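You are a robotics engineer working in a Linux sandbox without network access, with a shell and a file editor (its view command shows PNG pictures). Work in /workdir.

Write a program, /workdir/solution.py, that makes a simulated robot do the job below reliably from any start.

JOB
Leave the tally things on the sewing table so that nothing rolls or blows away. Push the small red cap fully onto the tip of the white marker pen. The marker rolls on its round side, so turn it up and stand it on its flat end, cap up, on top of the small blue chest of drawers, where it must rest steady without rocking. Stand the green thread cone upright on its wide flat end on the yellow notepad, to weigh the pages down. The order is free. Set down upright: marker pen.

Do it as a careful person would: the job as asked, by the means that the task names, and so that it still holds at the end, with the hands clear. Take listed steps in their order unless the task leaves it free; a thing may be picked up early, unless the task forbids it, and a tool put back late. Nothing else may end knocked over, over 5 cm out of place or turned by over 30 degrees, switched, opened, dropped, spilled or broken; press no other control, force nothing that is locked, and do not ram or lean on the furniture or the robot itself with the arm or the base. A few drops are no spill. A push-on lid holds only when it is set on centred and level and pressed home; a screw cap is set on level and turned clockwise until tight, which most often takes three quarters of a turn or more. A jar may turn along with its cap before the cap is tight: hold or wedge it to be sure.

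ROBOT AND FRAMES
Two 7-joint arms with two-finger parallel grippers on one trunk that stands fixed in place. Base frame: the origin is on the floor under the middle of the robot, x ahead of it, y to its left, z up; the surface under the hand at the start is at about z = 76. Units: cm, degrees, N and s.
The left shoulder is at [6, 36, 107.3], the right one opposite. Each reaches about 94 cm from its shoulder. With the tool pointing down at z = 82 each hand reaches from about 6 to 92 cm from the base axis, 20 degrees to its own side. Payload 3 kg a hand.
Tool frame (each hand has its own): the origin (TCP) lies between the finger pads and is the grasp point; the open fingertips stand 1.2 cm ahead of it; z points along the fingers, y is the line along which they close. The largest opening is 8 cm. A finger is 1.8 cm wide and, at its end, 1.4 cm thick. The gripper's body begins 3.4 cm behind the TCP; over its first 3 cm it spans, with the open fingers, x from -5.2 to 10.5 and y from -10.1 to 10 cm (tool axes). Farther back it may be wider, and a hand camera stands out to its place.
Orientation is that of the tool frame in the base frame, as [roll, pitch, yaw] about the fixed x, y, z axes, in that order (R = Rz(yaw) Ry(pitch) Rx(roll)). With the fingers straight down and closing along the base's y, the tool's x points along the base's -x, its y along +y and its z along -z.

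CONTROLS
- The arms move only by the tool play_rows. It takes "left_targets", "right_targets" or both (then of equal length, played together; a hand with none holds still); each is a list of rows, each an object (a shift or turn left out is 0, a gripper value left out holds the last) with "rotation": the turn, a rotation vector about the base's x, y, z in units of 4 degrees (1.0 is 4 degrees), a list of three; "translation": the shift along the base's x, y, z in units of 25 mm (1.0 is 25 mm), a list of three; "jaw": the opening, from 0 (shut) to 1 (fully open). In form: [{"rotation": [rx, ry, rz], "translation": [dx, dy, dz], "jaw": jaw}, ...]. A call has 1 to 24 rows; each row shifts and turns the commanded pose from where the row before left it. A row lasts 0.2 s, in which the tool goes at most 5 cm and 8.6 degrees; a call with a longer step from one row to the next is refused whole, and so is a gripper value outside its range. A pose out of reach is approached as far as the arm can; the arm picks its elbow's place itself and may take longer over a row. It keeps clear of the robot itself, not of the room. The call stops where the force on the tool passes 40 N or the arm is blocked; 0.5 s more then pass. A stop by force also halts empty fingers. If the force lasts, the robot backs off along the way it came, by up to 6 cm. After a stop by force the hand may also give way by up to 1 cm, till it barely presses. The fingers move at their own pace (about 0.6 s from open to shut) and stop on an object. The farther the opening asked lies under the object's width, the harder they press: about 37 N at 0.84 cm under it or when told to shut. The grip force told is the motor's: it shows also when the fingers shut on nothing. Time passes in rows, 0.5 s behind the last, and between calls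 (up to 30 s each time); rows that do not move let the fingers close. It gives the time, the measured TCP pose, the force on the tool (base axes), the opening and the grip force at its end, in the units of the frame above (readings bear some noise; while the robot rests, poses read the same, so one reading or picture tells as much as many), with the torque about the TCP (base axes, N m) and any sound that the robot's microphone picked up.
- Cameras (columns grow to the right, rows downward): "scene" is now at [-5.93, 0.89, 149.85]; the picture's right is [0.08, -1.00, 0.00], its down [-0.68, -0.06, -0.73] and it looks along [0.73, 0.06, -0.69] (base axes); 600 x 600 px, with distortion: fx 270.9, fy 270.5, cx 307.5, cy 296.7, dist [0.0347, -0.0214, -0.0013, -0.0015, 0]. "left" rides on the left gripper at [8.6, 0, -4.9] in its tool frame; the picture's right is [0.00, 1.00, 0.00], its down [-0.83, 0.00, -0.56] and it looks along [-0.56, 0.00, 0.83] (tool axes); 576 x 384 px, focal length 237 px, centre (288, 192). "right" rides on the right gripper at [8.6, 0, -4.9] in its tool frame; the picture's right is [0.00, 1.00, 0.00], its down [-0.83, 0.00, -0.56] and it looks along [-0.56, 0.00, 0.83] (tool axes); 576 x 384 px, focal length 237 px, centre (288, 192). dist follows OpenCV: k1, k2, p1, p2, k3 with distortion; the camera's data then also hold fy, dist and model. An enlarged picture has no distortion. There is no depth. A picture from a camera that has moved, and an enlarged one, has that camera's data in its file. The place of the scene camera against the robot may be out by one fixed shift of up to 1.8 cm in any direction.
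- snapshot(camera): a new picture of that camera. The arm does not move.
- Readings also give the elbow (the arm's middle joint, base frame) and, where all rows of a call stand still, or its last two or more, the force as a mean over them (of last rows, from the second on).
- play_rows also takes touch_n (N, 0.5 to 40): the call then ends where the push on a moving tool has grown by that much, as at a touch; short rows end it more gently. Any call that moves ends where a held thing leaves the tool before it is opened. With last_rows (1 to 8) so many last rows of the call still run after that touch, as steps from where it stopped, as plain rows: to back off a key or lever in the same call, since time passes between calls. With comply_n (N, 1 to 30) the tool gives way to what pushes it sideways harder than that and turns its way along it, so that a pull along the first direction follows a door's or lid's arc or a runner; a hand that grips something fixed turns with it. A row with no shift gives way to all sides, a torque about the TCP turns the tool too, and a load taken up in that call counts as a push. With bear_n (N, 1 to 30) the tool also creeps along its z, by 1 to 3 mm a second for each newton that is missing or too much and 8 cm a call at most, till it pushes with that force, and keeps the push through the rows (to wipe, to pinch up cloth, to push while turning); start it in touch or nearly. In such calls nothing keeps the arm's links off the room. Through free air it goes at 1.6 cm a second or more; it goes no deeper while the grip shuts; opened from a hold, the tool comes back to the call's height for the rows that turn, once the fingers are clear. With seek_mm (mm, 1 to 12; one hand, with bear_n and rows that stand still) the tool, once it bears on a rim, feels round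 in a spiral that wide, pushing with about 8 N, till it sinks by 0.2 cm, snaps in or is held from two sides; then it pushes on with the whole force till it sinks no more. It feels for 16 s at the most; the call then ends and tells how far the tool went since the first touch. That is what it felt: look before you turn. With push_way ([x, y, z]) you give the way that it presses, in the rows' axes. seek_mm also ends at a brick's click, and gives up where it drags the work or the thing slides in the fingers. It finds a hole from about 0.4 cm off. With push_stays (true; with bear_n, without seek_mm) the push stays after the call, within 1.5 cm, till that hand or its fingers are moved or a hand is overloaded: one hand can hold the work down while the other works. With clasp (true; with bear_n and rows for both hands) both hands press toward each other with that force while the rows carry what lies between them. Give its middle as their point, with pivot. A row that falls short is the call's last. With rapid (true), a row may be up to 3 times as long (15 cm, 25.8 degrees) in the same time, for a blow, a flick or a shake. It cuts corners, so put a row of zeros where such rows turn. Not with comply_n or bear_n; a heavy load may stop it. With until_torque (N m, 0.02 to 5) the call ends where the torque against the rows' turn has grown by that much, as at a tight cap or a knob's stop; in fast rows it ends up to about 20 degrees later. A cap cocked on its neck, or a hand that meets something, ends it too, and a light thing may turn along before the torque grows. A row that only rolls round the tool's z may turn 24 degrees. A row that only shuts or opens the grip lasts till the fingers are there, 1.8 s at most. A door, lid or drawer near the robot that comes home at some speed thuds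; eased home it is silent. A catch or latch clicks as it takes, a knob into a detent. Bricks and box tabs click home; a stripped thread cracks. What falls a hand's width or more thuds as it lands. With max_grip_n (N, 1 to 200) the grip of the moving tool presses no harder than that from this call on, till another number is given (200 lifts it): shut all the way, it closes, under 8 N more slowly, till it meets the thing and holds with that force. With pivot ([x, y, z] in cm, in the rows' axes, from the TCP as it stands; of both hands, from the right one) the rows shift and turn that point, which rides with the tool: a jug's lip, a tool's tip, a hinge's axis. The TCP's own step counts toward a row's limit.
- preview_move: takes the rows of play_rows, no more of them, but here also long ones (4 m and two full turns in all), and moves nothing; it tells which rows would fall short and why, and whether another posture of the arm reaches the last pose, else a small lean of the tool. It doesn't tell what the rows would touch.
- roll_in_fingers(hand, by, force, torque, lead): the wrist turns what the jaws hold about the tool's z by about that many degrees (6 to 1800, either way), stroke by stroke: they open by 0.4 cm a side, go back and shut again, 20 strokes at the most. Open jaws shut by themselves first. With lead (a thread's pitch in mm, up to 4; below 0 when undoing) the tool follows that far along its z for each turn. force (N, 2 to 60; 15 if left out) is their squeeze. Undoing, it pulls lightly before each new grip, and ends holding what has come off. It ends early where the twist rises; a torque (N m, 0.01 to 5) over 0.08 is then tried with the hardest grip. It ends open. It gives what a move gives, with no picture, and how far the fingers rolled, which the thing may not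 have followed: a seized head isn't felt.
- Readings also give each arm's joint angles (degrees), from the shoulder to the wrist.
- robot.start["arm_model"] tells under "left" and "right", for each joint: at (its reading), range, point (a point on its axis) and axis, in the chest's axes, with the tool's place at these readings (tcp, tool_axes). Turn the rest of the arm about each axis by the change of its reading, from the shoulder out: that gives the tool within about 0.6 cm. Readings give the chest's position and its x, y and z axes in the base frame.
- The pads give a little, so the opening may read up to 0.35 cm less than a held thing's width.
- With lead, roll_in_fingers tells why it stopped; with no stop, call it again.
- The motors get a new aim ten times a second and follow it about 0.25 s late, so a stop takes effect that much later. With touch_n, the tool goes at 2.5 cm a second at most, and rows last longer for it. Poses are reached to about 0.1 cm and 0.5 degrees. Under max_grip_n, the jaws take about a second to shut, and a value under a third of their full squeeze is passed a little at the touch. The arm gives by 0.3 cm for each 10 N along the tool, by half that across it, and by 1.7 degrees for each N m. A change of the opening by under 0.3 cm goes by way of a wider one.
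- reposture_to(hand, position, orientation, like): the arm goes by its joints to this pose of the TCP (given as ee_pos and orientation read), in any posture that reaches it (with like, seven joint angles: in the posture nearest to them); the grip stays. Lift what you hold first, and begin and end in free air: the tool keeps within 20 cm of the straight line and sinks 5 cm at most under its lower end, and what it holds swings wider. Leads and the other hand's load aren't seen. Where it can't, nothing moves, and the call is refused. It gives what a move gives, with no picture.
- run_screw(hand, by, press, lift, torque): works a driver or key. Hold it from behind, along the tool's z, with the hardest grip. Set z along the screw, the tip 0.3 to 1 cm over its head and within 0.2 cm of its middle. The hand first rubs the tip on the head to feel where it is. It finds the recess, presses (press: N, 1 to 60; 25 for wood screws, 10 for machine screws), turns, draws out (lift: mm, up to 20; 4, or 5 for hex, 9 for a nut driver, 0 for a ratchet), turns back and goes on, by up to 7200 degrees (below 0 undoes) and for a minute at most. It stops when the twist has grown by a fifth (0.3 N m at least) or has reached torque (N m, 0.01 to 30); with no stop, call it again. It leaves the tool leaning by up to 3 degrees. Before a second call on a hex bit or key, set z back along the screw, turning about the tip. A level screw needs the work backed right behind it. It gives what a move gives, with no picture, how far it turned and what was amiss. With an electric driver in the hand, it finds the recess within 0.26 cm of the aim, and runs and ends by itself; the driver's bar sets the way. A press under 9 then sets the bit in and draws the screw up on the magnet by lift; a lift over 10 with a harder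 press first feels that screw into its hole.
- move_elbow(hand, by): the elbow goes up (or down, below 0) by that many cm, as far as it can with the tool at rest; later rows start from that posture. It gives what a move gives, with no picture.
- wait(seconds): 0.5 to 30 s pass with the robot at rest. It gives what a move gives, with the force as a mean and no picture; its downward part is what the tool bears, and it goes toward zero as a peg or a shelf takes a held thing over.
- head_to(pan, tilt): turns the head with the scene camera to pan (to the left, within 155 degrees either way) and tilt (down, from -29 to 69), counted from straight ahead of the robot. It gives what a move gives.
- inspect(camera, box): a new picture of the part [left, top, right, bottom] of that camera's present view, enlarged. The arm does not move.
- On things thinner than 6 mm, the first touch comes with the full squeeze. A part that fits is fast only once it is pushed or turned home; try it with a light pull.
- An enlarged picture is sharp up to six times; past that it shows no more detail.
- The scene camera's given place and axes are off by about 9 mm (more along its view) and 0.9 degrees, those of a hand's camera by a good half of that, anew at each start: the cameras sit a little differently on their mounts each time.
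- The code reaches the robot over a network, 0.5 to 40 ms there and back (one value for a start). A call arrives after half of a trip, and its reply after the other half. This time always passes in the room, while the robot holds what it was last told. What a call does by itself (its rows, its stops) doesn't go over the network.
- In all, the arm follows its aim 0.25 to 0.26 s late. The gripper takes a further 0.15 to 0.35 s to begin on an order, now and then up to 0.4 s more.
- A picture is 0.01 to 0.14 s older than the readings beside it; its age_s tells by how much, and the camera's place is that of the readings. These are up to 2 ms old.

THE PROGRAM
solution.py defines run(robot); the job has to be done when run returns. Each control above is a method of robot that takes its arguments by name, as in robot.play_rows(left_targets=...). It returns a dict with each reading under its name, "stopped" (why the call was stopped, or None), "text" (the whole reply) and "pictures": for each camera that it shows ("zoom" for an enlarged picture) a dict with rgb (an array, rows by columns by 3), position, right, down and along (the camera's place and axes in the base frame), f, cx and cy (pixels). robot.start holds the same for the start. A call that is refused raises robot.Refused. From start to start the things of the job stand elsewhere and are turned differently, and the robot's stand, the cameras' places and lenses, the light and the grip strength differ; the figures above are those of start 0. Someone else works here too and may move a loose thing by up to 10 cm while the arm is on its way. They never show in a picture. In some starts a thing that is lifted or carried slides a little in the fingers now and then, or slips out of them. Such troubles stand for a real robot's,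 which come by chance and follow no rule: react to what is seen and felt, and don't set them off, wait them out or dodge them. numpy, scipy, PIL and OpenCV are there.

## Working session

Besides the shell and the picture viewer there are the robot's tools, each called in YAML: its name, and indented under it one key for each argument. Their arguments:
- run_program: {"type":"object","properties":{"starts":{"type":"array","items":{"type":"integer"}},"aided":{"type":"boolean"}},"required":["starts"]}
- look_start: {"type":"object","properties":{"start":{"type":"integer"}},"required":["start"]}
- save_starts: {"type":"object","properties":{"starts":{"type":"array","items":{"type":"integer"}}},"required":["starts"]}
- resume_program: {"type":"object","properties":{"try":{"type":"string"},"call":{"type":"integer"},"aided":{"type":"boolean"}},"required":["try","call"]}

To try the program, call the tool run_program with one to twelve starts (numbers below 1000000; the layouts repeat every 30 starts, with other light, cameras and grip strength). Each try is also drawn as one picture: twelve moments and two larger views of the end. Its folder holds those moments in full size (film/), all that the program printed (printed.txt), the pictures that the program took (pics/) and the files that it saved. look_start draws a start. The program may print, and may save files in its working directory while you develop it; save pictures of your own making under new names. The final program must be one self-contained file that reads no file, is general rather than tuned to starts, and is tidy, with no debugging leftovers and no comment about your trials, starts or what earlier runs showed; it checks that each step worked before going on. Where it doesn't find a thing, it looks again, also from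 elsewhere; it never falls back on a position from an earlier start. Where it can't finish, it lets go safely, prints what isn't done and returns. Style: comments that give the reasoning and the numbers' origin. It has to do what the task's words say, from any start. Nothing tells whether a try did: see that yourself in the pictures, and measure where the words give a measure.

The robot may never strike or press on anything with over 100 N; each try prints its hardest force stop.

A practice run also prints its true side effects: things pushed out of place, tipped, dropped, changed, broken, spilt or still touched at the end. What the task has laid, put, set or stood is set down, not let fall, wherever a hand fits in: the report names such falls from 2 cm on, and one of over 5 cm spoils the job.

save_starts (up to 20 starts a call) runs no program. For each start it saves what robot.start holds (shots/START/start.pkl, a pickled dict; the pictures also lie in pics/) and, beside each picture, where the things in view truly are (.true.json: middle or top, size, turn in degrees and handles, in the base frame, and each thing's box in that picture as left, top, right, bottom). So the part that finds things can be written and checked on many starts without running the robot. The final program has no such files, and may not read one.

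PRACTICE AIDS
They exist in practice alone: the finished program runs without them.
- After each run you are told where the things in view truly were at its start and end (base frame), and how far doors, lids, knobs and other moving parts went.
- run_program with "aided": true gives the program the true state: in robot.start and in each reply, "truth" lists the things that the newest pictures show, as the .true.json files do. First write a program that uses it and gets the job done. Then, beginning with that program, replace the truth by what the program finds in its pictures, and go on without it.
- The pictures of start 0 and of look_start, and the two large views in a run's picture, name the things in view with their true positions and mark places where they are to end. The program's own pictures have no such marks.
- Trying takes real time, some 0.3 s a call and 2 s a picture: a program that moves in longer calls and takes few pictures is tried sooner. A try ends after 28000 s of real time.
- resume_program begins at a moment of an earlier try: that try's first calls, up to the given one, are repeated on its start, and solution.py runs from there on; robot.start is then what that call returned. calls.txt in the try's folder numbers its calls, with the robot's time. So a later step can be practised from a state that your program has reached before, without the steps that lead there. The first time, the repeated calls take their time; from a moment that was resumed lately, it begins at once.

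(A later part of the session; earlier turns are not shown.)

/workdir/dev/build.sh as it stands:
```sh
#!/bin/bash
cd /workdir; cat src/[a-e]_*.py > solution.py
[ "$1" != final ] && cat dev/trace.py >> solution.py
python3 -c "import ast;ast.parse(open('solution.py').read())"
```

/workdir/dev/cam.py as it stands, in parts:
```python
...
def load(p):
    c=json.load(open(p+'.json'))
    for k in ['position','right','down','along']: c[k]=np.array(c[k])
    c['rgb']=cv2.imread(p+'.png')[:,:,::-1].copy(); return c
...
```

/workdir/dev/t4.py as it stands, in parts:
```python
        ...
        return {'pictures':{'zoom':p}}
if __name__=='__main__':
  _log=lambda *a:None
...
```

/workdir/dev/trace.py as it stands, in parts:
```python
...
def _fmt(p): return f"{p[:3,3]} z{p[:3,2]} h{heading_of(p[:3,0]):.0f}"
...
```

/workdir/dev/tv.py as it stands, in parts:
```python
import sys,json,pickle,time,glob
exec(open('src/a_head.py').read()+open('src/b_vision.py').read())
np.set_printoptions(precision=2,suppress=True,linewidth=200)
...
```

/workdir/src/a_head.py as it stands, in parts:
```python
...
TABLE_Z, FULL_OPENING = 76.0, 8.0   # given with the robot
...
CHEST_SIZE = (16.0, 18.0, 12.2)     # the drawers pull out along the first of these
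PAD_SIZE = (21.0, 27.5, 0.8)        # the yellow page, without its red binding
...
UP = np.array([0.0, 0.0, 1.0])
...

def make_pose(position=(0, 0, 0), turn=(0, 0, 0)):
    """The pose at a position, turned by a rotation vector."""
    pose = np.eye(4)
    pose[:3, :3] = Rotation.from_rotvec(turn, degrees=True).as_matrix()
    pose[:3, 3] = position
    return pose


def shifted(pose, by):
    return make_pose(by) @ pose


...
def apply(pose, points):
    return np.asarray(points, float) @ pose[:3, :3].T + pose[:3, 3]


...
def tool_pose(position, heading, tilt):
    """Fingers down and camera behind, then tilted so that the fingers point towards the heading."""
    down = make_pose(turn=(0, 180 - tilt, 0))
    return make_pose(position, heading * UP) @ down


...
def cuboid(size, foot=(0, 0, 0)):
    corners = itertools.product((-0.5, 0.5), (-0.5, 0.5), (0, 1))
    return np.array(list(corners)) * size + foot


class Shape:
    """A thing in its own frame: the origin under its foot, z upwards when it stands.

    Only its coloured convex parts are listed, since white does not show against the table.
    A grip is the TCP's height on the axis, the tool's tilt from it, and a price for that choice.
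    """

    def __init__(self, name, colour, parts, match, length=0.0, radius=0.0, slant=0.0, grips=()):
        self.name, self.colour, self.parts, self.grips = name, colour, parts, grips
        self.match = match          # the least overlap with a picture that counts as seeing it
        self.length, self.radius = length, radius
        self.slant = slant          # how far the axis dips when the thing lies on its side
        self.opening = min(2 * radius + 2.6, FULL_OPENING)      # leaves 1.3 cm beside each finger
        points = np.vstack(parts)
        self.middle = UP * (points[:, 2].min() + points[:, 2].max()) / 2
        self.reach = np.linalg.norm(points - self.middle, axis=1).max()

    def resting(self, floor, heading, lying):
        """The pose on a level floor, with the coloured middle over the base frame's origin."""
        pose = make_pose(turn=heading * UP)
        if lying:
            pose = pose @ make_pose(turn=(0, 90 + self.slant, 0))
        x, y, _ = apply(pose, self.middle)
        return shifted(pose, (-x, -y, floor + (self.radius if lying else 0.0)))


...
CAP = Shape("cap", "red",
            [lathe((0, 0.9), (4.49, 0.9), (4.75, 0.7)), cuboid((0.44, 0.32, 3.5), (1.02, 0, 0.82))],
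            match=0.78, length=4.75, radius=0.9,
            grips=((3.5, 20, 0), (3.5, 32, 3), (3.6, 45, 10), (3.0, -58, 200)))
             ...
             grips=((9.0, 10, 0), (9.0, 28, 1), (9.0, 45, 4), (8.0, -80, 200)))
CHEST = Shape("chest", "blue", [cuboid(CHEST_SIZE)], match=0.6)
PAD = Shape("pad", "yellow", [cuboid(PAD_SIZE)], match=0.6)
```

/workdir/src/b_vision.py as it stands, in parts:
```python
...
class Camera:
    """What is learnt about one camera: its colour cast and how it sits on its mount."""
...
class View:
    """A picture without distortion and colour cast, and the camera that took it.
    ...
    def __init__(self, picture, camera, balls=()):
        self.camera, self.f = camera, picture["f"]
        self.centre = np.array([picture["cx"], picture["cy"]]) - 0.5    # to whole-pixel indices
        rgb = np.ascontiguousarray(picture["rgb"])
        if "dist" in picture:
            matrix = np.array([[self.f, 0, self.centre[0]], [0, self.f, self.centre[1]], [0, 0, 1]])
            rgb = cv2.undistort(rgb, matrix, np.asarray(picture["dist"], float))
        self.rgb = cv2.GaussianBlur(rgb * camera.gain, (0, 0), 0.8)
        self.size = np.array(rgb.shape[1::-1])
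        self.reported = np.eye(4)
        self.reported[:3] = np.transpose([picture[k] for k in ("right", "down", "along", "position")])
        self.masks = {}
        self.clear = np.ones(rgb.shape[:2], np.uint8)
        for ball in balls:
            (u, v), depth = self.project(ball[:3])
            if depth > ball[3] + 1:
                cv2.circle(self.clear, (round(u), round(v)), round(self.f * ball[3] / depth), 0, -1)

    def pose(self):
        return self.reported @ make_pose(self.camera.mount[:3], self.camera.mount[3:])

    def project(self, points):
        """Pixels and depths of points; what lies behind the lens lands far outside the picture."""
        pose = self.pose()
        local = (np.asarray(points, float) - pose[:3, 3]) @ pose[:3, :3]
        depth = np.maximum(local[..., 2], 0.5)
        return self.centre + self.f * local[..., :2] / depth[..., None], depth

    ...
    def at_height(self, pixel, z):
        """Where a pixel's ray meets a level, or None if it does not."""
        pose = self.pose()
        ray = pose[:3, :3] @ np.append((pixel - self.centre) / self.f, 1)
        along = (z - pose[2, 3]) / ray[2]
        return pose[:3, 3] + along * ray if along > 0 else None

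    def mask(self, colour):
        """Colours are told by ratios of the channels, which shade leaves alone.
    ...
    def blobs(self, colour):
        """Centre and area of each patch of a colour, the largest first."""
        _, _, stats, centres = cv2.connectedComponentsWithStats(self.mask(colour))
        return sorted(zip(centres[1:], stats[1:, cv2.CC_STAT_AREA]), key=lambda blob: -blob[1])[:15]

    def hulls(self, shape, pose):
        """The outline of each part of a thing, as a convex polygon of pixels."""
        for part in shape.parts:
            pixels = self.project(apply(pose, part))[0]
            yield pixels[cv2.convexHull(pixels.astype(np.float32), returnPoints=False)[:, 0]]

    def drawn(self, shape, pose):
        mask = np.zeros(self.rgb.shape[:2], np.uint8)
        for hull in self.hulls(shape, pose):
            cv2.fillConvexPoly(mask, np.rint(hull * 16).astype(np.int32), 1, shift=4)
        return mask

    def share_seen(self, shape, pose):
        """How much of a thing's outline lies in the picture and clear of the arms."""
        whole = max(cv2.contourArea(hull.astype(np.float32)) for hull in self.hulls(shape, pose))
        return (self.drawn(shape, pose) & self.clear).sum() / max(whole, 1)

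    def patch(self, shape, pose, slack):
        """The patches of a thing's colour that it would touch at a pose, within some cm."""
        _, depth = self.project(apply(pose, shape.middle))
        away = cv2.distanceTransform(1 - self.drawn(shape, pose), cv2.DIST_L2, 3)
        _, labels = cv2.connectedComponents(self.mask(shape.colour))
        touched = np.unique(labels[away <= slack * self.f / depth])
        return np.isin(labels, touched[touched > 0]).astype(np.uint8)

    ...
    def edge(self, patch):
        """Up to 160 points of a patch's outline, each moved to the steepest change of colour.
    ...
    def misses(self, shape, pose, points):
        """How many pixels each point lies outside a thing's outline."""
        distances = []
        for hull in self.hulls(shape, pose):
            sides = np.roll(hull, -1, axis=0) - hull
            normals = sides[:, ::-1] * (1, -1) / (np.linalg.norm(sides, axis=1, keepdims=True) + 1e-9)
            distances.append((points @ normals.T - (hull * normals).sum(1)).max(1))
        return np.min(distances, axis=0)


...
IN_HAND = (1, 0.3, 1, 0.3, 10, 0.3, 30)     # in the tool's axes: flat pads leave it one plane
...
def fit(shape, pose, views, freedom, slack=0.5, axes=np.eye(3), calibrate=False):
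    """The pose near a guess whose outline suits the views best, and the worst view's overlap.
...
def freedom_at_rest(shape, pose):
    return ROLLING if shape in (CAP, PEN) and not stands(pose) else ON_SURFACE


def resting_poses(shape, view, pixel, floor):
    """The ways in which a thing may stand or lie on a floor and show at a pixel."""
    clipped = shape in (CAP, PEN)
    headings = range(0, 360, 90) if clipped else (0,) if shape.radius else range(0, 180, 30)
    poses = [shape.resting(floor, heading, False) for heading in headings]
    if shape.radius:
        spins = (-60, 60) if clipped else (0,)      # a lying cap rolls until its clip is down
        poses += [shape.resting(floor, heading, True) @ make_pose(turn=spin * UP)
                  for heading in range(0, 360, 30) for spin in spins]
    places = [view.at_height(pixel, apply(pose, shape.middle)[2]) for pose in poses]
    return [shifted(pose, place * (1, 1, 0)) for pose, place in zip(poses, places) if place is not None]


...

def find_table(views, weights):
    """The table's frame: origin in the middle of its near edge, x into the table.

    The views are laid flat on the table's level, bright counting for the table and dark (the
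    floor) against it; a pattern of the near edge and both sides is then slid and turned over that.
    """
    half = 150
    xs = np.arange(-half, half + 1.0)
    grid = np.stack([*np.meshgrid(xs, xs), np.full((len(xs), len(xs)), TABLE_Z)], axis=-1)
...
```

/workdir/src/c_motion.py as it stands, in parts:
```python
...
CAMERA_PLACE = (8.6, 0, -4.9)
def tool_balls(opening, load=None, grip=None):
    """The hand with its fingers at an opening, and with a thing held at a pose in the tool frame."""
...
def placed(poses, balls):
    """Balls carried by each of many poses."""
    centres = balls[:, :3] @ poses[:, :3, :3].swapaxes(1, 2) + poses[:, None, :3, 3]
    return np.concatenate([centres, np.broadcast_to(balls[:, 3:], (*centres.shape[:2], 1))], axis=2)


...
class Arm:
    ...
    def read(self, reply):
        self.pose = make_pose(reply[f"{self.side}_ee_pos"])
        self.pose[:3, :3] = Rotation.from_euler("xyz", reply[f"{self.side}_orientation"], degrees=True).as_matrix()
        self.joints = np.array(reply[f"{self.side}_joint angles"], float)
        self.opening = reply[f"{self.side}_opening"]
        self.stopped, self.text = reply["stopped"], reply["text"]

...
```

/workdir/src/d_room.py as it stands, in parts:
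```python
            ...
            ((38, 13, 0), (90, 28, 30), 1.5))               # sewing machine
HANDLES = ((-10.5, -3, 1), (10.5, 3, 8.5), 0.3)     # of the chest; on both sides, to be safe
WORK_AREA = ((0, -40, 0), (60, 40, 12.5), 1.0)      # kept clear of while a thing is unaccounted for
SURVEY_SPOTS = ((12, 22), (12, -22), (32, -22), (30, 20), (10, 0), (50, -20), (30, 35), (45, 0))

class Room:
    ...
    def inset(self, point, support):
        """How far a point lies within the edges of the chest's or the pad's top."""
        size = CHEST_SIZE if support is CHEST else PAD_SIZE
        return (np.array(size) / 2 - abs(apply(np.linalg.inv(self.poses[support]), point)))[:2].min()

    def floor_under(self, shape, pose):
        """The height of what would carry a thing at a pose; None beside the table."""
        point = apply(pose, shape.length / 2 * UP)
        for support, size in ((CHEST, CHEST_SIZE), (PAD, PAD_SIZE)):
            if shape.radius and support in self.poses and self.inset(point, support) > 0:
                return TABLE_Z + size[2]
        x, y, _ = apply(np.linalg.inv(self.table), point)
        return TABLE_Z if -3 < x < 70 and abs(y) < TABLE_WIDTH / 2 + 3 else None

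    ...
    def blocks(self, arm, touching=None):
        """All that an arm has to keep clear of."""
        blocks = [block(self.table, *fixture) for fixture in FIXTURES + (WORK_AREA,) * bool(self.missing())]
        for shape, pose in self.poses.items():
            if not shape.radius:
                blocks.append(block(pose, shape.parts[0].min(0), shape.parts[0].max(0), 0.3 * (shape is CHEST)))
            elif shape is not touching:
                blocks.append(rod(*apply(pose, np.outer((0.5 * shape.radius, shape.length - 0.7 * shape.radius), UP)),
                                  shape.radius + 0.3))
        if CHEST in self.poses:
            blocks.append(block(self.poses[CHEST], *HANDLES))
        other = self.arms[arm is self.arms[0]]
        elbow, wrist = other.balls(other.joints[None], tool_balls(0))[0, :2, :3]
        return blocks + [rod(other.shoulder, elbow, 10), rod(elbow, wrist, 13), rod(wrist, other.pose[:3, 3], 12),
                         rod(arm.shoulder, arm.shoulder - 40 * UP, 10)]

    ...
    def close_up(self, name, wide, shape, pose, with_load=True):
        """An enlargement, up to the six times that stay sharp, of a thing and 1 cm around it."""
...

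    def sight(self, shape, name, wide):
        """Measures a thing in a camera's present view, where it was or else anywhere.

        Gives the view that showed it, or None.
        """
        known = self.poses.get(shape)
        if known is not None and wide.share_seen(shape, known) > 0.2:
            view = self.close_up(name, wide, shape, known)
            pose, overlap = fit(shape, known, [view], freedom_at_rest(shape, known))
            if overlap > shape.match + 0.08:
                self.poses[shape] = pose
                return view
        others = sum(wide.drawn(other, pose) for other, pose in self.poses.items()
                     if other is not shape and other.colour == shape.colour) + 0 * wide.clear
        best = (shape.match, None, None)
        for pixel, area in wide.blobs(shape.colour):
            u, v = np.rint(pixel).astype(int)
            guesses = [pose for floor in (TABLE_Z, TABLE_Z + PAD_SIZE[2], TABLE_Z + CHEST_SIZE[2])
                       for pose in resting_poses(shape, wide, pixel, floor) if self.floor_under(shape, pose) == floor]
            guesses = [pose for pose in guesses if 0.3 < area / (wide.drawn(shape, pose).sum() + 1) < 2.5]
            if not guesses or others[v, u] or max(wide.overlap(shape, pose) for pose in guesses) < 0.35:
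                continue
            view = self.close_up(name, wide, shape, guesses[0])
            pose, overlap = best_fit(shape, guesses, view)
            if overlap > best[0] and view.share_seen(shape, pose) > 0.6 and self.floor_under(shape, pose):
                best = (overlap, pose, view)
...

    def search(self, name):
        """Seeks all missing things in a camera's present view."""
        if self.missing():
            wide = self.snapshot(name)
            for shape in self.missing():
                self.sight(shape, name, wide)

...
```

View /workdir/pics/m.png

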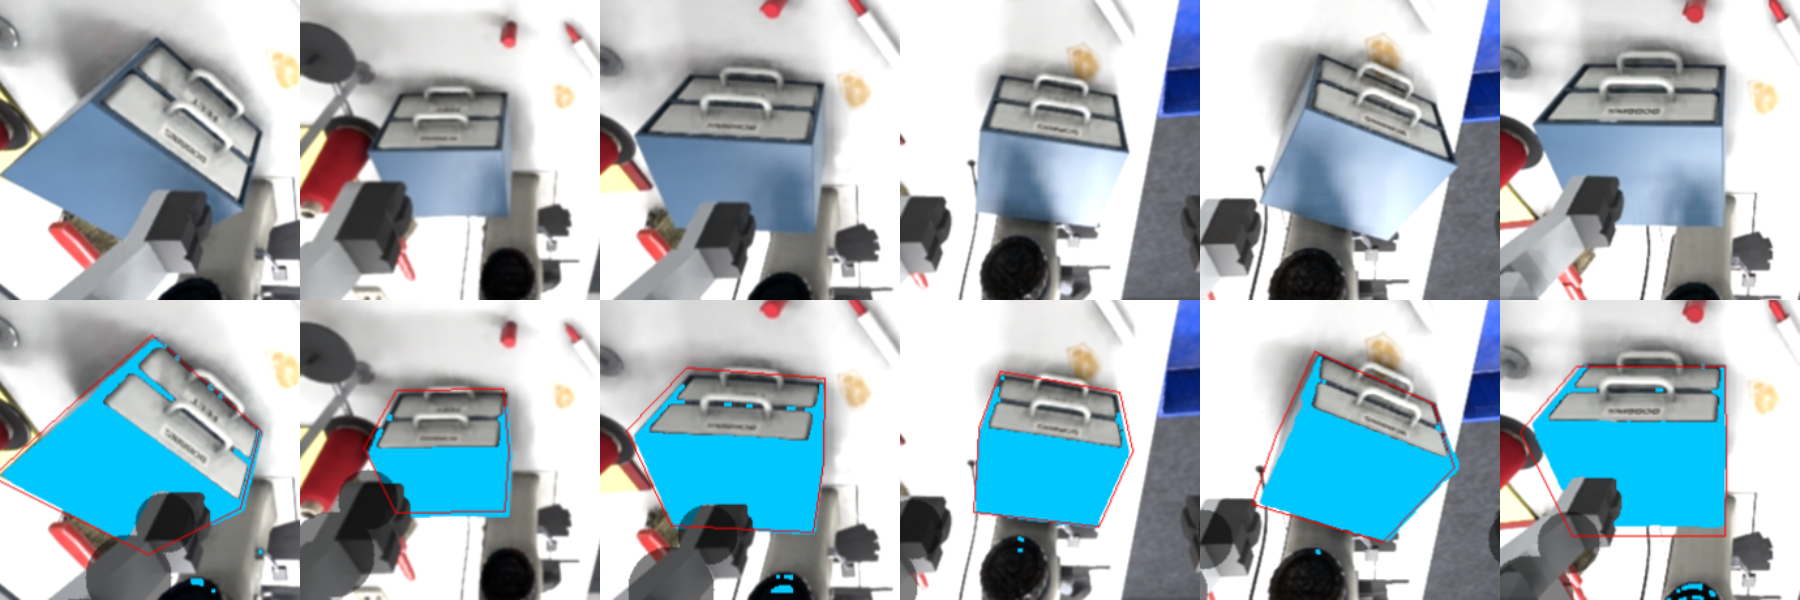

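```bash
cd /workdir && python3 - <<'E'
s=open('src/a_head.py').read()
s=s.replace('''CHEST = Shape("chest", "blue", [cuboid(CHEST_SIZE)], match=0.6)''','''# The chest is blue on its top, back and flanks; the drawers on its +x side are grey.
CHEST = Shape("chest", "blue", [cuboid(CHEST_SIZE)[corners] for corners in
                                ([1, 3, 5, 7], [0, 1, 2, 3], [0, 1, 4, 5], [2, 3, 6, 7])], match=0.7)''')
s=s.replace('''        points = np.vstack(parts)
        self.middle = UP * (points[:, 2].min() + points[:, 2].max()) / 2
''','''        points = np.vstack(parts)
        self.low, self.high = points.min(0), points.max(0)
        self.middle = UP * (self.low + self.high) / 2
''')
s=s.replace('''    Only its coloured convex parts are listed, since white does not show against the table.
''','''    Only its coloured parts are listed, as convex solids or as faces of four corners, since white
    and grey do not show against the table.
''')
open('src/a_head.py','w').write(s)
s=open('src/b_vision.py').read()
s=s.replace('''        for part in shape.parts:
            pixels = self.project(apply(pose, part))[0]
''','''        lens = (self.reported[:3, 3] - pose[:3, 3]) @ pose[:3, :3]
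        for part in shape.parts:
            if len(part) == 4 and (lens - part.mean(0)) @ (part.mean(0) - shape.middle) < 0:
                continue    # a face that is turned away
            pixels = self.project(apply(pose, part))[0]
''')
s=s.replace("(0,) if shape.radius else range(0, 180, 30)","(0,) if shape.radius else range(0, 360, 30)")
s=s.replace("round(self.f * ball[3] / depth)","round(self.f * (ball[3] + 0.2) / depth)")
s=s.replace("whole = max(cv2.contourArea(hull.astype(np.float32)) for hull in self.hulls(shape, pose))","whole = sum(cv2.contourArea(hull.astype(np.float32)) for hull in self.hulls(shape, pose))")
s=s.replace("        distances = []\n","        distances = [np.full(len(points), 1000.0)]\n")
open('src/b_vision.py','w').write(s)
s=open('src/d_room.py').read()
s=s.replace("shape.parts[0].min(0), shape.parts[0].max(0)","shape.low, shape.high")
s=s.replace("HANDLES = ((-10.5, -3, 1), (10.5, 3, 8.5), 0.3) ","HANDLES = ((-10.5, -3.5, 1), (10.5, 3.5, 8.5), 0.3)")
s=s.replace('''        size = CHEST_SIZE if support is CHEST else PAD_SIZE
        return (np.array(size) / 2 - abs(apply(np.linalg.inv(self.poses[support]), point)))[:2].min()''','''        return (support.high - abs(apply(np.linalg.inv(self.poses[support]), point)))[:2].min()''')
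s=s.replace('''        for support, size in ((CHEST, CHEST_SIZE), (PAD, PAD_SIZE)):''','''        for support in (CHEST, PAD):''').replace("return TABLE_Z + size[2]","return TABLE_Z + support.high[2]")
s=s.replace("(TABLE_Z, TABLE_Z + PAD_SIZE[2], TABLE_Z + CHEST_SIZE[2])","(TABLE_Z, TABLE_Z + PAD.high[2], TABLE_Z + CHEST.high[2])")
open('src/d_room.py','w').write(s)
E
dev/build.sh; python3 dev/t4.py | cut -d'|' -f1,2
```

```text
0 [ 6.5 21.3] chest 0.3 -1deg | pad 0.9 -0deg 
1 [ 5.5 19.3] chest 3.0 -22deg | pad 1.8 0deg 
2 [ 6.5 20.3] chest - | pad 1.3 -0deg 
3 [ 6.5 20.3] chest 0.7 -0deg | pad 2.3 -0deg 
4 [ 5.5 19.3] chest 0.3 -1deg | pad 1.1 0deg 
5 [ 6.5 20.3] chest 0.5 -86deg | pad 1.4 -0deg 
6 [ 6.5 20.3] chest 1.1 0deg | pad 2.2 0deg 
7 [ 5.5 20.3] chest 1.0 0deg | pad 1.3 -1deg 
8 [ 5.5 20.3] chest 0.4 0deg | pad 1.4 0deg 
9 [ 6.5 20.3] chest 0.6 -0deg | pad 2.8 0deg 
10 [ 6.5 20.3] chest 0.3 0deg | pad 1.0 -0deg 
11 [ 6.5 20.3] chest 0.5 0deg | pad 0.7 -0deg 
12 [ 7.5 19.3] chest 0.7 0deg | pad 1.4 1deg 
13 [ 5.5 19.3] chest 0.4 1deg | pad 1.3 -0deg 
14 [ 5.55 19.32] chest 0.4 -1deg | pad - 
15 [ 6.5 19.3] chest 0.2 -1deg | pad 1.3 0deg 
16 [ 6.5 20.3] chest 0.8 -1deg | pad 0.4 -0deg 
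17 [ 6.5 20.3] chest 0.3 0deg | pad 1.1 -0deg 
18 [ 5.5 20.3] chest 0.3 -2deg | pad 1.5 -0deg 
19 [ 6.5 19.3] chest 0.4 -0deg | pad 1.7 -21deg 
20 [ 6.5 20.3] chest 0.4 1deg | pad 1.0 0deg 
21 [ 6.5 20.3] chest 0.5 0deg | pad 1.0 1deg 
22 [ 5.5 21.3] chest 0.9 -0deg | pad 2.6 -0deg 
23 [ 6.5 20.3] chest 0.9 -1deg | pad 1.4 -1deg 
24 [ 5.5 19.3] chest - | pad 0.4 1deg 
25 [ 6.5 20.3] chest 2.0 -0deg | pad 1.0 -0deg 
26 [ 6.5 19.3] chest 0.5 -1deg | pad 2.0 0deg 
27 [ 6.5 19.3] chest 0.7 -0deg | pad 1.3 0deg 
28 [ 5.5 20.3] chest 0.6 -0deg | pad 1.1 0deg 
29 [ 6.5 19.3] chest 0.5 -0deg | pad 1.2 0deg 
```

```bash
cd /workdir && python3 - <<'E'
s=open('src/b_vision.py').read()
a=s.index('    places = [view.at_height'); b=s.index('def find_table')
s=s[:a]+'''    for pose in poses:
        place = view.at_height(pixel, apply(pose, shape.middle)[2])
        if place is not None:
            yield shifted(pose, place * (1, 1, 0))


def centred(shape, pose, view, pixel):
    """A pose moved on its level so that the centre of its outline falls on a pixel."""
    moments, z = cv2.moments(view.drawn(shape, pose)), apply(pose, shape.middle)[2]
    centre = np.array([moments["m10"], moments["m01"]]) / max(moments["m00"], 1)
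    wanted, got = view.at_height(pixel, z), view.at_height(centre, z)
    return pose if wanted is None or got is None else shifted(pose, wanted - got)


'''+s[b:]
open('src/b_vision.py','w').write(s)
s=open('src/d_room.py').read()
a=s.index('    def sight('); b=s.index('    def search(')
s=s[:a]+'''    def guesses(self, shape, wide, pixel, area):
        """Poses of a thing at rest that would roughly explain a patch of its colour."""
        poses = [centred(shape, pose, wide, pixel) for floor in FLOORS
                 for pose in resting_poses(shape, wide, pixel, floor)
                 if self.floor_under(shape, pose) == floor and 0.3 < area / (wide.drawn(shape, pose).sum() + 1) < 2.5]
        return [pose for pose in poses if wide.overlap(shape, pose) > 0.3]

    def sight(self, shape, name, wide):
        """Measures a thing in a camera's present view, where it was or else anywhere.

        Gives the view that showed it, or None.
        """
        known = self.poses.get(shape)
        claims = {other: wide.drawn(other, pose) for other, pose in self.poses.items() if other.colour == shape.colour}

        def owners(pixel):
            return [other for other, mask in claims.items() if mask[round(pixel[1]), round(pixel[0])]]

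        best, found = shape.match, None
        for pixel, area in sorted(wide.blobs(shape.colour), key=lambda blob: shape not in owners(blob[0])):
            first = [known] if shape in owners(pixel) else []
            guesses = [] if owners(pixel) and not first else self.guesses(shape, wide, pixel, area)
            if best > shape.match + 0.1 or not first + guesses:
                continue
            view = self.close_up(name, wide, shape, (first + guesses)[0])
            for guess in first + sorted(guesses, key=lambda pose: -view.overlap(shape, pose))[:7]:
                pose, overlap = fit(shape, guess, [view], freedom_at_rest(shape, guess))
                # A part of the outline confirms a thing where it was, but does not place it anew.
                stayed = guess is known and np.linalg.norm(pose[:3, 3] - known[:3, 3]) < 1.5
                overlap += 0.015 * stayed
                if overlap > best and view.share_seen(shape, pose) > (0.2 if stayed else 0.6):
                    best, found, self.poses[shape] = overlap, view, pose
                if best > 0.95:
                    break
        return found

'''+s[b:]
s=s.replace('''SURVEY_SPOTS =''','''FLOORS = (TABLE_Z, TABLE_Z + PAD_SIZE[2], TABLE_Z + CHEST_SIZE[2])
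SURVEY_SPOTS =''')
open('src/d_room.py','w').write(s)
E
dev/build.sh; python3 dev/t4.py
```

```text
0 [ 6.5 21.3] chest 0.3 -1deg | pad 0.9 -1deg | cone 1.1 up | cap 0.5 up | marker 0.3 lie-146 4s
1 [ 5.5 19.3] chest 1.3 -1deg | pad 1.8 0deg | cone 0.6 up | cap 0.7 up | marker 0.5 lie-146 4s
2 [ 6.5 20.3] chest 0.4 2deg | pad 1.3 -0deg | cone 0.5 up | cap 0.9 up | marker 1.1 lie-146 4s
3 [ 6.5 20.3] chest 0.7 -0deg | pad 2.2 -0deg | cone 0.4 up | cap 0.6 up | marker 0.6 lie-147 5s
4 [ 5.5 19.3] chest 0.3 -1deg | pad 1.2 -0deg | cone 0.4 up | cap 0.3 up | marker 0.1 lie-146 5s
5 [ 6.5 20.3] chest 0.6 4deg | pad 1.4 -0deg | cone 0.8 up | cap 0.2 up | marker 0.5 lie-146 5s
6 [ 6.5 20.3] chest 1.1 0deg | pad 2.1 -0deg | cone 0.3 up | cap 0.7 up | marker 0.7 lie-147 4s
7 [ 5.5 20.3] chest 1.0 0deg | pad 1.3 -1deg | cone 0.2 up | cap 0.7 up | marker 0.8 lie-146 4s
8 [ 5.5 20.3] chest 0.4 0deg | pad 8.0 -30deg | cone 0.4 up | cap 0.5 up | marker 0.3 lie-147 6s
9 [ 6.5 20.3] chest 0.6 -0deg | pad 2.8 0deg | cone 1.4 up | cap 0.3 up | marker 0.3 lie-146 5s
10 [ 6.5 20.3] chest 0.3 0deg | pad 1.0 -0deg | cone 0.6 up | cap 0.2 up | marker 0.1 lie-146 3s
11 [ 6.5 20.3] chest 1.4 0deg | pad 0.7 -0deg | cone 0.7 up | cap 0.5 up | marker 0.0 lie-145 4s
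12 [ 7.5 19.3] chest 0.7 0deg | pad 1.4 1deg | cone 1.0 up | cap 0.7 up | marker 0.8 lie-146 5s
13 [ 5.5 19.3] chest 0.1 2deg | pad 1.3 -0deg | cone 0.2 up | cap 0.8 up | marker 0.7 lie-146 6s
14 [ 5.55 19.32] chest 0.4 -1deg | pad - | cone 1.5 up | cap 1.7 lie-38 | marker 0.3 lie-99 5s
15 [ 6.5 19.3] chest 0.2 -1deg | pad 7.0 75deg | cone 0.2 up | cap 0.3 up | marker 0.3 lie-146 4s
16 [ 6.5 20.3] chest 0.4 0deg | pad 0.4 -0deg | cone 0.8 up | cap 0.5 up | marker 0.6 lie-145 5s
17 [ 6.5 20.3] chest 0.3 0deg | pad 1.1 -0deg | cone 0.6 up | cap 0.3 up | marker 0.3 lie-146 5s
18 [ 5.5 20.3] chest 0.3 -2deg | pad 1.5 0deg | cone 0.4 up | cap 0.2 up | marker 0.5 lie-148 9s
19 [ 6.5 19.3] chest 0.4 -0deg | pad 2.1 -24deg | cone 0.8 up | cap 0.6 up | marker 0.6 lie-146 5s
20 [ 6.5 20.3] chest 0.4 1deg | pad 1.0 1deg | cone 0.0 up | cap 0.3 up | marker 0.3 lie-145 6s
21 [ 6.5 20.3] chest 0.5 0deg | pad 1.0 1deg | cone 0.6 up | cap 0.2 up | marker 0.4 lie-146 6s
22 [ 5.5 21.3] chest 1.1 -1deg | pad 6.5 -1deg | cone 1.0 up | cap 0.9 up | marker 0.5 lie-148 7s
23 [ 6.5 20.3] chest 0.9 -1deg | pad 1.4 -1deg | cone 0.2 up | cap 0.9 up | marker 0.6 lie-146 8s
24 [ 5.5 19.3] chest 1.4 1deg | pad 0.5 1deg | cone 1.0 up | cap 0.8 up | marker 0.5 lie-145 8s
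25 [ 6.5 20.3] chest 1.3 -0deg | pad 0.9 -0deg | cone 0.5 up | cap 0.3 up | marker 0.1 lie-146 9s
26 [ 6.5 19.3] chest 0.5 -1deg | pad 1.2 -2deg | cone 0.8 up | cap 0.5 up | marker 0.5 lie-146 7s
27 [ 6.5 19.3] chest 0.7 -0deg | pad 1.3 0deg | cone 0.3 up | cap 0.7 up | marker 0.5 lie-145 8s
28 [ 5.5 20.3] chest 0.6 -0deg | pad 1.2 1deg | cone 0.5 up | cap 0.3 up | marker 0.4 lie-146 8s
29 [ 6.5 19.3] chest 0.4 -0deg | pad 1.2 0deg | cone 1.5 up | cap 0.0 up | marker 0.2 lie-147 6s
```

```bash
cd /workdir && dev/build.sh && wc -l solution.py
```

```text
1172 solution.py
```

run_program:
  starts: [0]

```text
start 0: the program ran to its end; ended at 144 s after 127 calls; force stops 0; side effects: none; picture: runs/015_start0/film.png
truly, at the start (base frame, cm): marker pen middle [61.9, 25.9, 76.9], turned 124.0 degrees; small parts chest middle [79.3, 28.1, 82.1], turned -99.0 degrees; green thread cone middle [54.9, -26.2, 82.0], turned -90.0 degrees; tally pad middle [77.0, -28.2, 76.4], turned 179.0 degrees; red thread cone middle [73.5, -9.0, 89.0], turned 180.0 degrees; marker cap middle [58.0, 14.8, 78.3], turned 180.0 degrees; upper parts drawer middle [79.2, 27.3, 83.7], slid to 0.0 (shut 0.0, open 11.0); lower parts drawer middle [79.2, 27.3, 77.9], slid to 0.0 (shut 0.0, open 11.0); handwheel middle [88.3, 14.5, 96.2], turned to 0.0 degrees (shut 0.0, open 360.0); stitch length dial middle [96.5, 20.6, 92.8], turned to -15.0 degrees (shut -105.0, open 105.0)
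truly, at the end (base frame, cm): marker pen middle [80.3, 27.8, 94.3], turned -118.0 degrees; small parts chest middle [79.3, 28.1, 82.1], turned -99.0 degrees; green thread cone middle [75.4, -30.0, 82.8], turned -64.0 degrees; tally pad middle [77.0, -28.2, 76.4], turned 179.0 degrees
truly, parts that move: upper parts drawer slides from 0 (shut) to 110 (open) mm: 0 at the start, 0 to 0 on the way, 0 at the end; lower parts drawer slides from 0 (shut) to 110 (open) mm: 0 at the start, 0 to 0 on the way, 0 at the end; handwheel turns from 0 (shut) to 360 (open) degrees: 0 at the start, 0 to 0 on the way, 0 at the end; stitch length dial turns from -105 (shut) to 105 (open) degrees: -15 at the start, -15 to -15 on the way, -15 at the end; reverse lever turns from 0 (shut) to 25 (open) degrees: -0 at the start, -0 to -0 on the way, -0 at the end; speed dial turns from -90 (shut) to 90 (open) degrees: 0 at the start, 0 to 0 on the way, 0 at the end; stitch button slides from 0 (shut) to 3 (open) mm: -0 at the start, -0 to -0 on the way, -0 at the end; bobbin winder latch turns from -35 (shut) to 10 (open) degrees: -35 at the start, -35 to -35 on the way, -35 at the end
een 1.01 0.7s
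[64 61s] go left [58.44 23.7  84.53] z[ 0.39  0.26 -0.88] h-146 [ 63.  27. -48. 139. -27.   6.  82.] 1.2s
[66 61s] sight marker left [66.9  29.29 76.9 ] z[-0.83 -0.56  0.  ] h-146 iou 0.98 seen 0.96 0.7s
[68 66s] feel False [61.71 25.79 77.5 ] goal [61.76 25.82 77.55]
[73 69s] load [-4.87  0.1   3.63] z[ 0.86 -0.   -0.51] h6 tilt 87.5 open 1.65
[75 75s] go left [79.38 28.69 98.23] z[ 0.05 -0.86 -0.5 ] h-87 [  3.  45. -14.  76.  70.  83.  60.] 5.1s
[76 75s] sight chest left [79.4  28.02 76.  ] z[0. 0. 1.] h81 iou 0.92 seen 0.36 1.0s
[78 75s] load [-5.14  0.13  3.52] z[ 0.88 -0.   -0.47] h13 tilt 2.2 open 1.65
[81 78s] load [-5.13  0.12  3.52] z[ 0.88 -0.   -0.47] h13 tilt 0.3 open 1.65
[83 81s] feel True [79.58 28.63 94.5 ] goal [79.55 28.7  93.12]
[87 85s] sight marker left [79.56 27.9  88.2 ] z[-0. -0.  1.] h-121 iou 0.96 seen 0.97 0.7s
[88 86s] go right [ 32.03 -39.98 109.95] z[ 0.17 -0.   -0.99] h-180 [ 10. -67. -16. 166. -16.  72.   6.] 0.6s
[88 86s] mount [ 0.15  0.16 -0.06 -0.12 -0.33 -0.36]
[90 91s] go left [55.05 16.1  90.84] z[ 0.24 -0.1  -0.97] h158 [ 30.   8.  -7. 142.   3.  16.  -2.] 3.5s
[92 91s] sight cap left [58.02 14.95 76.  ] z[0. 0. 1.] h-89 iou 0.98 seen 0.94 1.1s
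[93 94s] go left [55.4  14.97 87.03] z[ 0.34  0.   -0.94] h-179 [ 49.  16. -26. 141. -15.   6.  41.] 1.3s
[95 94s] sight cap left [58.03 14.94 76.  ] z[0. 0. 1.] h-88 iou 0.98 seen 0.98 1.1s
[97 99s] feel False [58.01 14.88 79.49] goal [58.03 14.94 79.5 ]
[102 106s] go left [ 79.39  27.81 105.72] z[ 0.33 -0.09 -0.94] h165 [  6.  25.   0.  93.   4.  43. -12.] 4.4s
[104 106s] sight marker left [79.63 28.01 88.2 ] z[-0. -0.  1.] h-115 iou 0.95 seen 0.98 0.7s
[106 106s] load [1.24 0.23 3.39] z[-0.4  -0.01 -0.92] h-89 tilt 4.0 open 2.09
hook [-0.23 -0.19 -0.4  -0.54 -0.78]
[121 134s] feel True [ 79.48  27.85 100.63] goal [ 79.35  27.87 100.27]
deep -2.4437166752936434
[122 137s] heard: snap
[122 137s] feel True [ 79.47  27.9  100.51] goal [79.48 27.85 97.63]
press ion: [-0.04, -0.02, 107.32]
chest axes: [[1.0, 0.0, 0.0001], [0.0, 1.0, 0.0], [-0.0001, 0.0, 1.0]]
head pan, tilt: [4.9, 43.3]
heard: snap
stopped in row 12 (left hand): the force on the tool changed by as much as was asked; the commanded pose now lies on the row's line, as far along as the tool got
[126 140s] sight capped marker left [80.35 27.72 88.2 ] z[ 0. -0.  1.] h-102 iou 0.97 seen 0.97 1.1s
[127 144s] go left [ 32.11  40.   109.97] z[ 0.18  0.   -0.98] h-180 [ -6. -65.  -4. 166.  -2.  69.  -7.] 2.1s
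```

```bash
cd /workdir && head -52 runs/015_start0/printed.txt | cut -c1-170; ls runs/015_start0/pics | grep png | tr '\n' ' '
```

```text
[2 0s] sight chest left [79.11 27.95 76.  ] z[0. 0. 1.] h80 iou 0.98 seen 1.01 0.7s
[2 0s] sight pad left None 0.0s
[2 0s] sight cone left None 0.0s
[3 0s] sight cap left [57.63 15.05 76.  ] z[0. 0. 1.] h-90 iou 0.97 seen 0.88 1.1s
[5 0s] sight marker left [66.64 29.39 76.9 ] z[-0.83 -0.56  0.  ] h-146 iou 0.94 seen 1.02 1.9s
[7 0s] sight pad right [ 77.8  -28.67  76.  ] z[0. 0. 1.] h-1 iou 0.96 seen 1.01 0.5s
[8 0s] sight cone right [ 54.96 -27.35  76.  ] z[0. 0. 1.] h-3 iou 0.81 seen 1.01 1.4s
[9 6s] go left [ 31.75  40.02 110.13] z[ 0.18  0.   -0.98] h-180 [ -4. -66.  -5. 166.  -3.  70.  -6.] 1.4s
[10 8s] go right [ 50.31 -24.83 101.18] z[ 0.23 -0.12 -0.97] h150 [  8. -16.   8. 148. -14.  37.  57.] 1.0s
[12 8s] sight cone right [ 54.44 -27.2   76.  ] z[0. 0. 1.] h2 iou 0.87 seen 1.01 1.1s
[13 10s] go right [ 45.86 -28.61  96.64] z[ 0.49  0.09 -0.87] h-170 [ 13. -20.  -9. 170. -25.  -0.  18.] 1.0s
[15 10s] sight cone right [ 55.1  -27.23  76.  ] z[0. 0. 1.] h-4 iou 0.93 seen 1.01 0.8s
[16 13s] go right [ 51.6  -31.29 101.38] z[ 0.17  0.2  -0.97] h-130 [ 53. -24. -51. 148. -11.  38. -38.] 1.0s
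[18 13s] sight cone right [ 55.73 -26.83  76.  ] z[0. 0. 1.] h-14 iou 0.87 seen 1.01 1.1s
[19 16s] go right [ 52.26 -27.51  94.45] z[ 0.25  0.04 -0.97] h-170 [ 45.  -7. -36. 152. -12.  19.   9.] 1.2s
[21 16s] sight cone right [ 55.07 -27.23  76.  ] z[0. 0. 1.] h-4 iou 0.89 seen 1.01 1.1s
[21 16s] mount [ 0.84 -0.    0.3   0.46  0.35  0.02]
[22 18s] go right [ 68.81 -29.66 110.37] z[ 0.25  0.03 -0.97] h-174 [ 42.   7. -38. 111.   6.  49.  -4.] 1.3s
[24 18s] sight pad right [ 77.18 -27.2   76.  ] z[0. 0. 1.] h-1 iou 0.99 seen 1.00 0.5s
[25 22s] go right [ 53.5  -26.69  92.8 ] z[ 0.17  0.07 -0.98] h-158 [ 44.  -1. -33. 147.   4.  23. -14.] 1.4s
[27 22s] sight marker right None 1.0s
[28 22s] sight cone right [ 54.87 -26.26  76.  ] z[0. 0. 1.] h-10 iou 0.87 seen 1.01 1.0s
[30 26s] feel False [ 54.93 -26.4   84.91] goal [ 54.87 -26.26  85.  ]
[34 30s] load [1.62 0.04 8.78] z[-0.17 -0.01 -0.99] h-148 tilt 0.5 open 4.94
[35 33s] go right [ 75.52 -29.97  89.76] z[ 0.13  0.12 -0.98] h-133 [ 23.  36. -22.  98.  28.  43. -61.] 2.2s
[37 33s] sight chest right None 0.5s
[37 33s] sight pad right [ 77.   -27.15  76.  ] z[0. 0. 1.] h-1 iou 0.99 seen 0.57 0.1s
[38 33s] load [1.73 0.11 8.81] z[-0.18 -0.01 -0.98] h-139 tilt 0.4 open 4.94
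[40 34s] load [1.71 0.13 8.7 ] z[-0.19 -0.02 -0.98] h-138 tilt 0.8 open 4.94
[42 37s] feel True [ 75.27 -30.02  85.81] goal [ 75.38 -30.03  84.46]
[46 41s] sight cone right [ 75.37 -30.04  76.8 ] z[ 0. -0.  1.] h7 iou 0.86 seen 1.01 0.9s
[47 44s] go right [ 32.02 -39.99 109.84] z[ 0.18  0.   -0.98] h-180 [ 10. -68. -16. 166. -16.  71.   6.] 1.9s
[48 47s] go left [55.62 18.48 93.49] z[ 0.11 -0.22 -0.97] h118 [ 31.   5. -12. 138.  24.  29. -63.] 1.5s
[50 47s] sight cap left [57.92 15.14 76.  ] z[0. 0. 1.] h-91 iou 0.96 seen 0.88 0.9s
[51 49s] go left [54.99 16.49 90.86] z[ 0.24 -0.09 -0.97] h158 [ 41.   8. -18. 142.   6.  15.  -4.] 1.0s
[53 49s] sight cap left [57.75 15.02 76.  ] z[0. 0. 1.] h-87 iou 0.96 seen 0.93 0.9s
[54 52s] go left [53.8  13.76 93.78] z[ 0.25  0.08 -0.97] h-162 [ 54.   5. -28. 138. -18.  28.  60.] 0.9s
[56 52s] sight cap left [57.81 14.88 76.  ] z[0. 0. 1.] h-91 iou 0.96 seen 0.96 0.9s
[57 54s] go left [57.78 14.88 86.98] z[-0.   -0.01 -1.  ] h157 [ 38.  20. -16. 125.  10.  35.  -8.] 1.1s
[59 54s] sight cap left [57.78 14.97 76.  ] z[0. 0. 1.] h-87 iou 0.96 seen 0.93 0.9s
[59 54s] mount [ 0.15  0.16 -0.06 -0.12 -0.33 -0.36]
[60 57s] go left [ 71.72  28.93 110.56] z[ 0.25 -0.02 -0.97] h174 [ 29.  12. -24. 104.   6.  51.  -4.] 1.4s
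[62 57s] sight chest left [79.38 27.99 76.  ] z[0. 0. 1.] h80 iou 0.98 seen 1.01 0.7s
[64 61s] go left [58.44 23.7  84.53] z[ 0.39  0.26 -0.88] h-146 [ 63.  27. -48. 139. -27.   6.  82.] 1.2s
[66 61s] sight marker left [66.9  29.29 76.9 ] z[-0.83 -0.56  0.  ] h-146 iou 0.98 seen 0.96 0.7s
[68 66s] feel False [61.71 25.79 77.5 ] goal [61.76 25.82 77.55]
[73 69s] load [-4.87  0.1   3.63] z[ 0.86 -0.   -0.51] h6 tilt 87.5 open 1.65
[75 75s] go left [79.38 28.69 98.23] z[ 0.05 -0.86 -0.5 ] h-87 [  3.  45. -14.  76.  70.  83.  60.] 5.1s
[76 75s] sight chest left [79.4  28.02 76.  ] z[0. 0. 1.] h81 iou 0.92 seen 0.36 1.0s
[78 75s] load [-5.14  0.13  3.52] z[ 0.88 -0.   -0.47] h13 tilt 2.2 open 1.65
[81 78s] load [-5.13  0.12  3.52] z[ 0.88 -0.   -0.47] h13 tilt 0.3 open 1.65
[83 81s] feel True [79.58 28.63 94.5 ] goal [79.55 28.7  93.12]
000_left.png 000_right.png 000_scene.png 001_left.png 002_zoom.png 003_zoom.png 004_zoom.png 005_zoom.png 006_right.png 007_zoom.png 008_zoom.png 012_right.png 013_zoom.png 015_right.png 016_zoom.png 019_right.png 020_zoom.png 022_right.png 023_zoom.png 026_right.png 027_zoom.png 029_right.png 030_zoom.png 031_zoom.png 035_right.png 038_right.png 041_right.png 042_zoom.png 043_right.png 045_right.png 051_right.png 052_zoom.png 056_left.png 057_zoom.png 060_left.png 061_zoom.png 063_left.png 064_zoom.png 066_left.png 067_zoom.png 070_left.png 071_zoom.png 074_left.png 075_zoom.png 079_left.png 083_left.png 084_zoom.png 088_left.png 089_left.png 090_zoom.png 092_left.png 093_zoom.png 099_left.png 100_zoom.png 105_left.png 106_zoom.png 109_left.png 110_zoom.png 114_left.png 120_left.png 121_zoom.png 122_left.png 123_zoom.png 146_left.png 147_zoom.png 
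```

View /workdir/runs/015_start0/film.png

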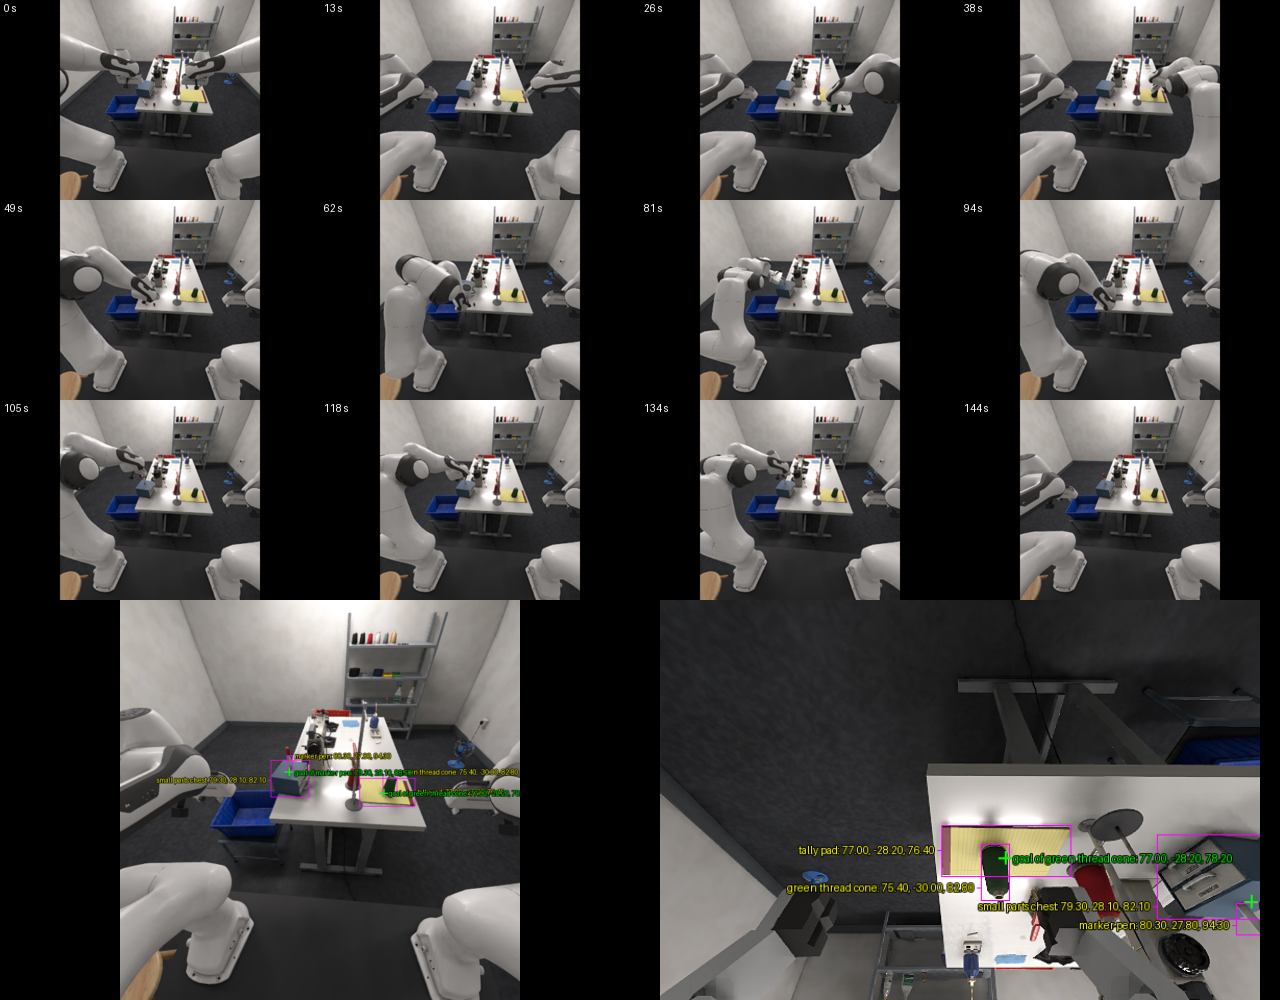

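```bash
cd /workdir && cat > dev/t6.py <<'E'
exec(open('dev/t4.py').read().split("if __name__")[0])
def pic(p):
    c=json.load(open(p+'.json')); c['rgb']=cv2.imread(p+'.png')[:,:,::-1].copy(); return c
def show(v,shape,pose,k=2):
    im=cv2.resize(np.clip(v.rgb*1.8,0,255).astype(np.uint8),None,fx=k,fy=k,interpolation=cv2.INTER_CUBIC)
    im[cv2.resize(v.clear,None,fx=k,fy=k)==0,2]+=25
    for h in v.hulls(shape,pose): cv2.polylines(im,[np.rint(((h+.5)*k-.5)*16).astype(np.int32)],True,(0,255,255),1,shift=4)
    for p in v.edge(v.patch(shape,pose,0.5)): cv2.circle(im,tuple(np.rint(((p+.5)*k-.5)*16).astype(int).tolist()),24,(255,255,0),-1,shift=4)
    return im
def tool_of(c):
    R=np.array([c['right'],c['down'],c['along']]).T
    M=np.array([[0,1,0],[-.83,0,-.56],[-.56,0,.83]]).T; M/=np.linalg.norm(M,axis=0)
    T=np.eye(4); T[:3,:3]=R@M.T; T[:3,3]=np.array(c['position'])-T[:3,:3]@CAMERA_PLACE; return T
if __name__=='__main__':
    R='runs/015_start0/pics/'
    cam=Camera(pic(R+'000_left')); cam.mount=np.array([0.15,0.16,-0.06,-0.12,-0.33,-0.36])
    c=pic(R+'123_zoom'); T=tool_of(c); print(T[:3,3],T[:3,2])
    v=View(c,cam,placed(T[None],tool_balls(2.09))[0])
    P=T@np.linalg.inv(tool_pose((0,0,3.5),90,20))
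    p,o=fit(CAP,P,[v],IN_HAND,axes=T[:3,:3]); g=np.linalg.inv(T)@p; print(_fmt(g),o)
    p2,o=fit(CAP,P,[v],(1,.3,1,0,0,0,30),axes=T[:3,:3]); g=np.linalg.inv(T)@p2; print(_fmt(g),o)
    cv2.imwrite('pics/m.png',np.hstack([show(v,CAP,p)[:,250:900],show(v,CAP,p2)[:,250:900]])[:,:,::-1])
E
python3 dev/t6.py
```

```text
[ 79.39  27.82 105.73] [ 0.33 -0.09 -0.94]
[1.25 0.2  3.4 ] z[-0.41 -0.   -0.91] h-89 0.9782216162435052
[1.14 0.2  3.46] z[-0.34  0.   -0.94] h-89 0.9744806030520317
```

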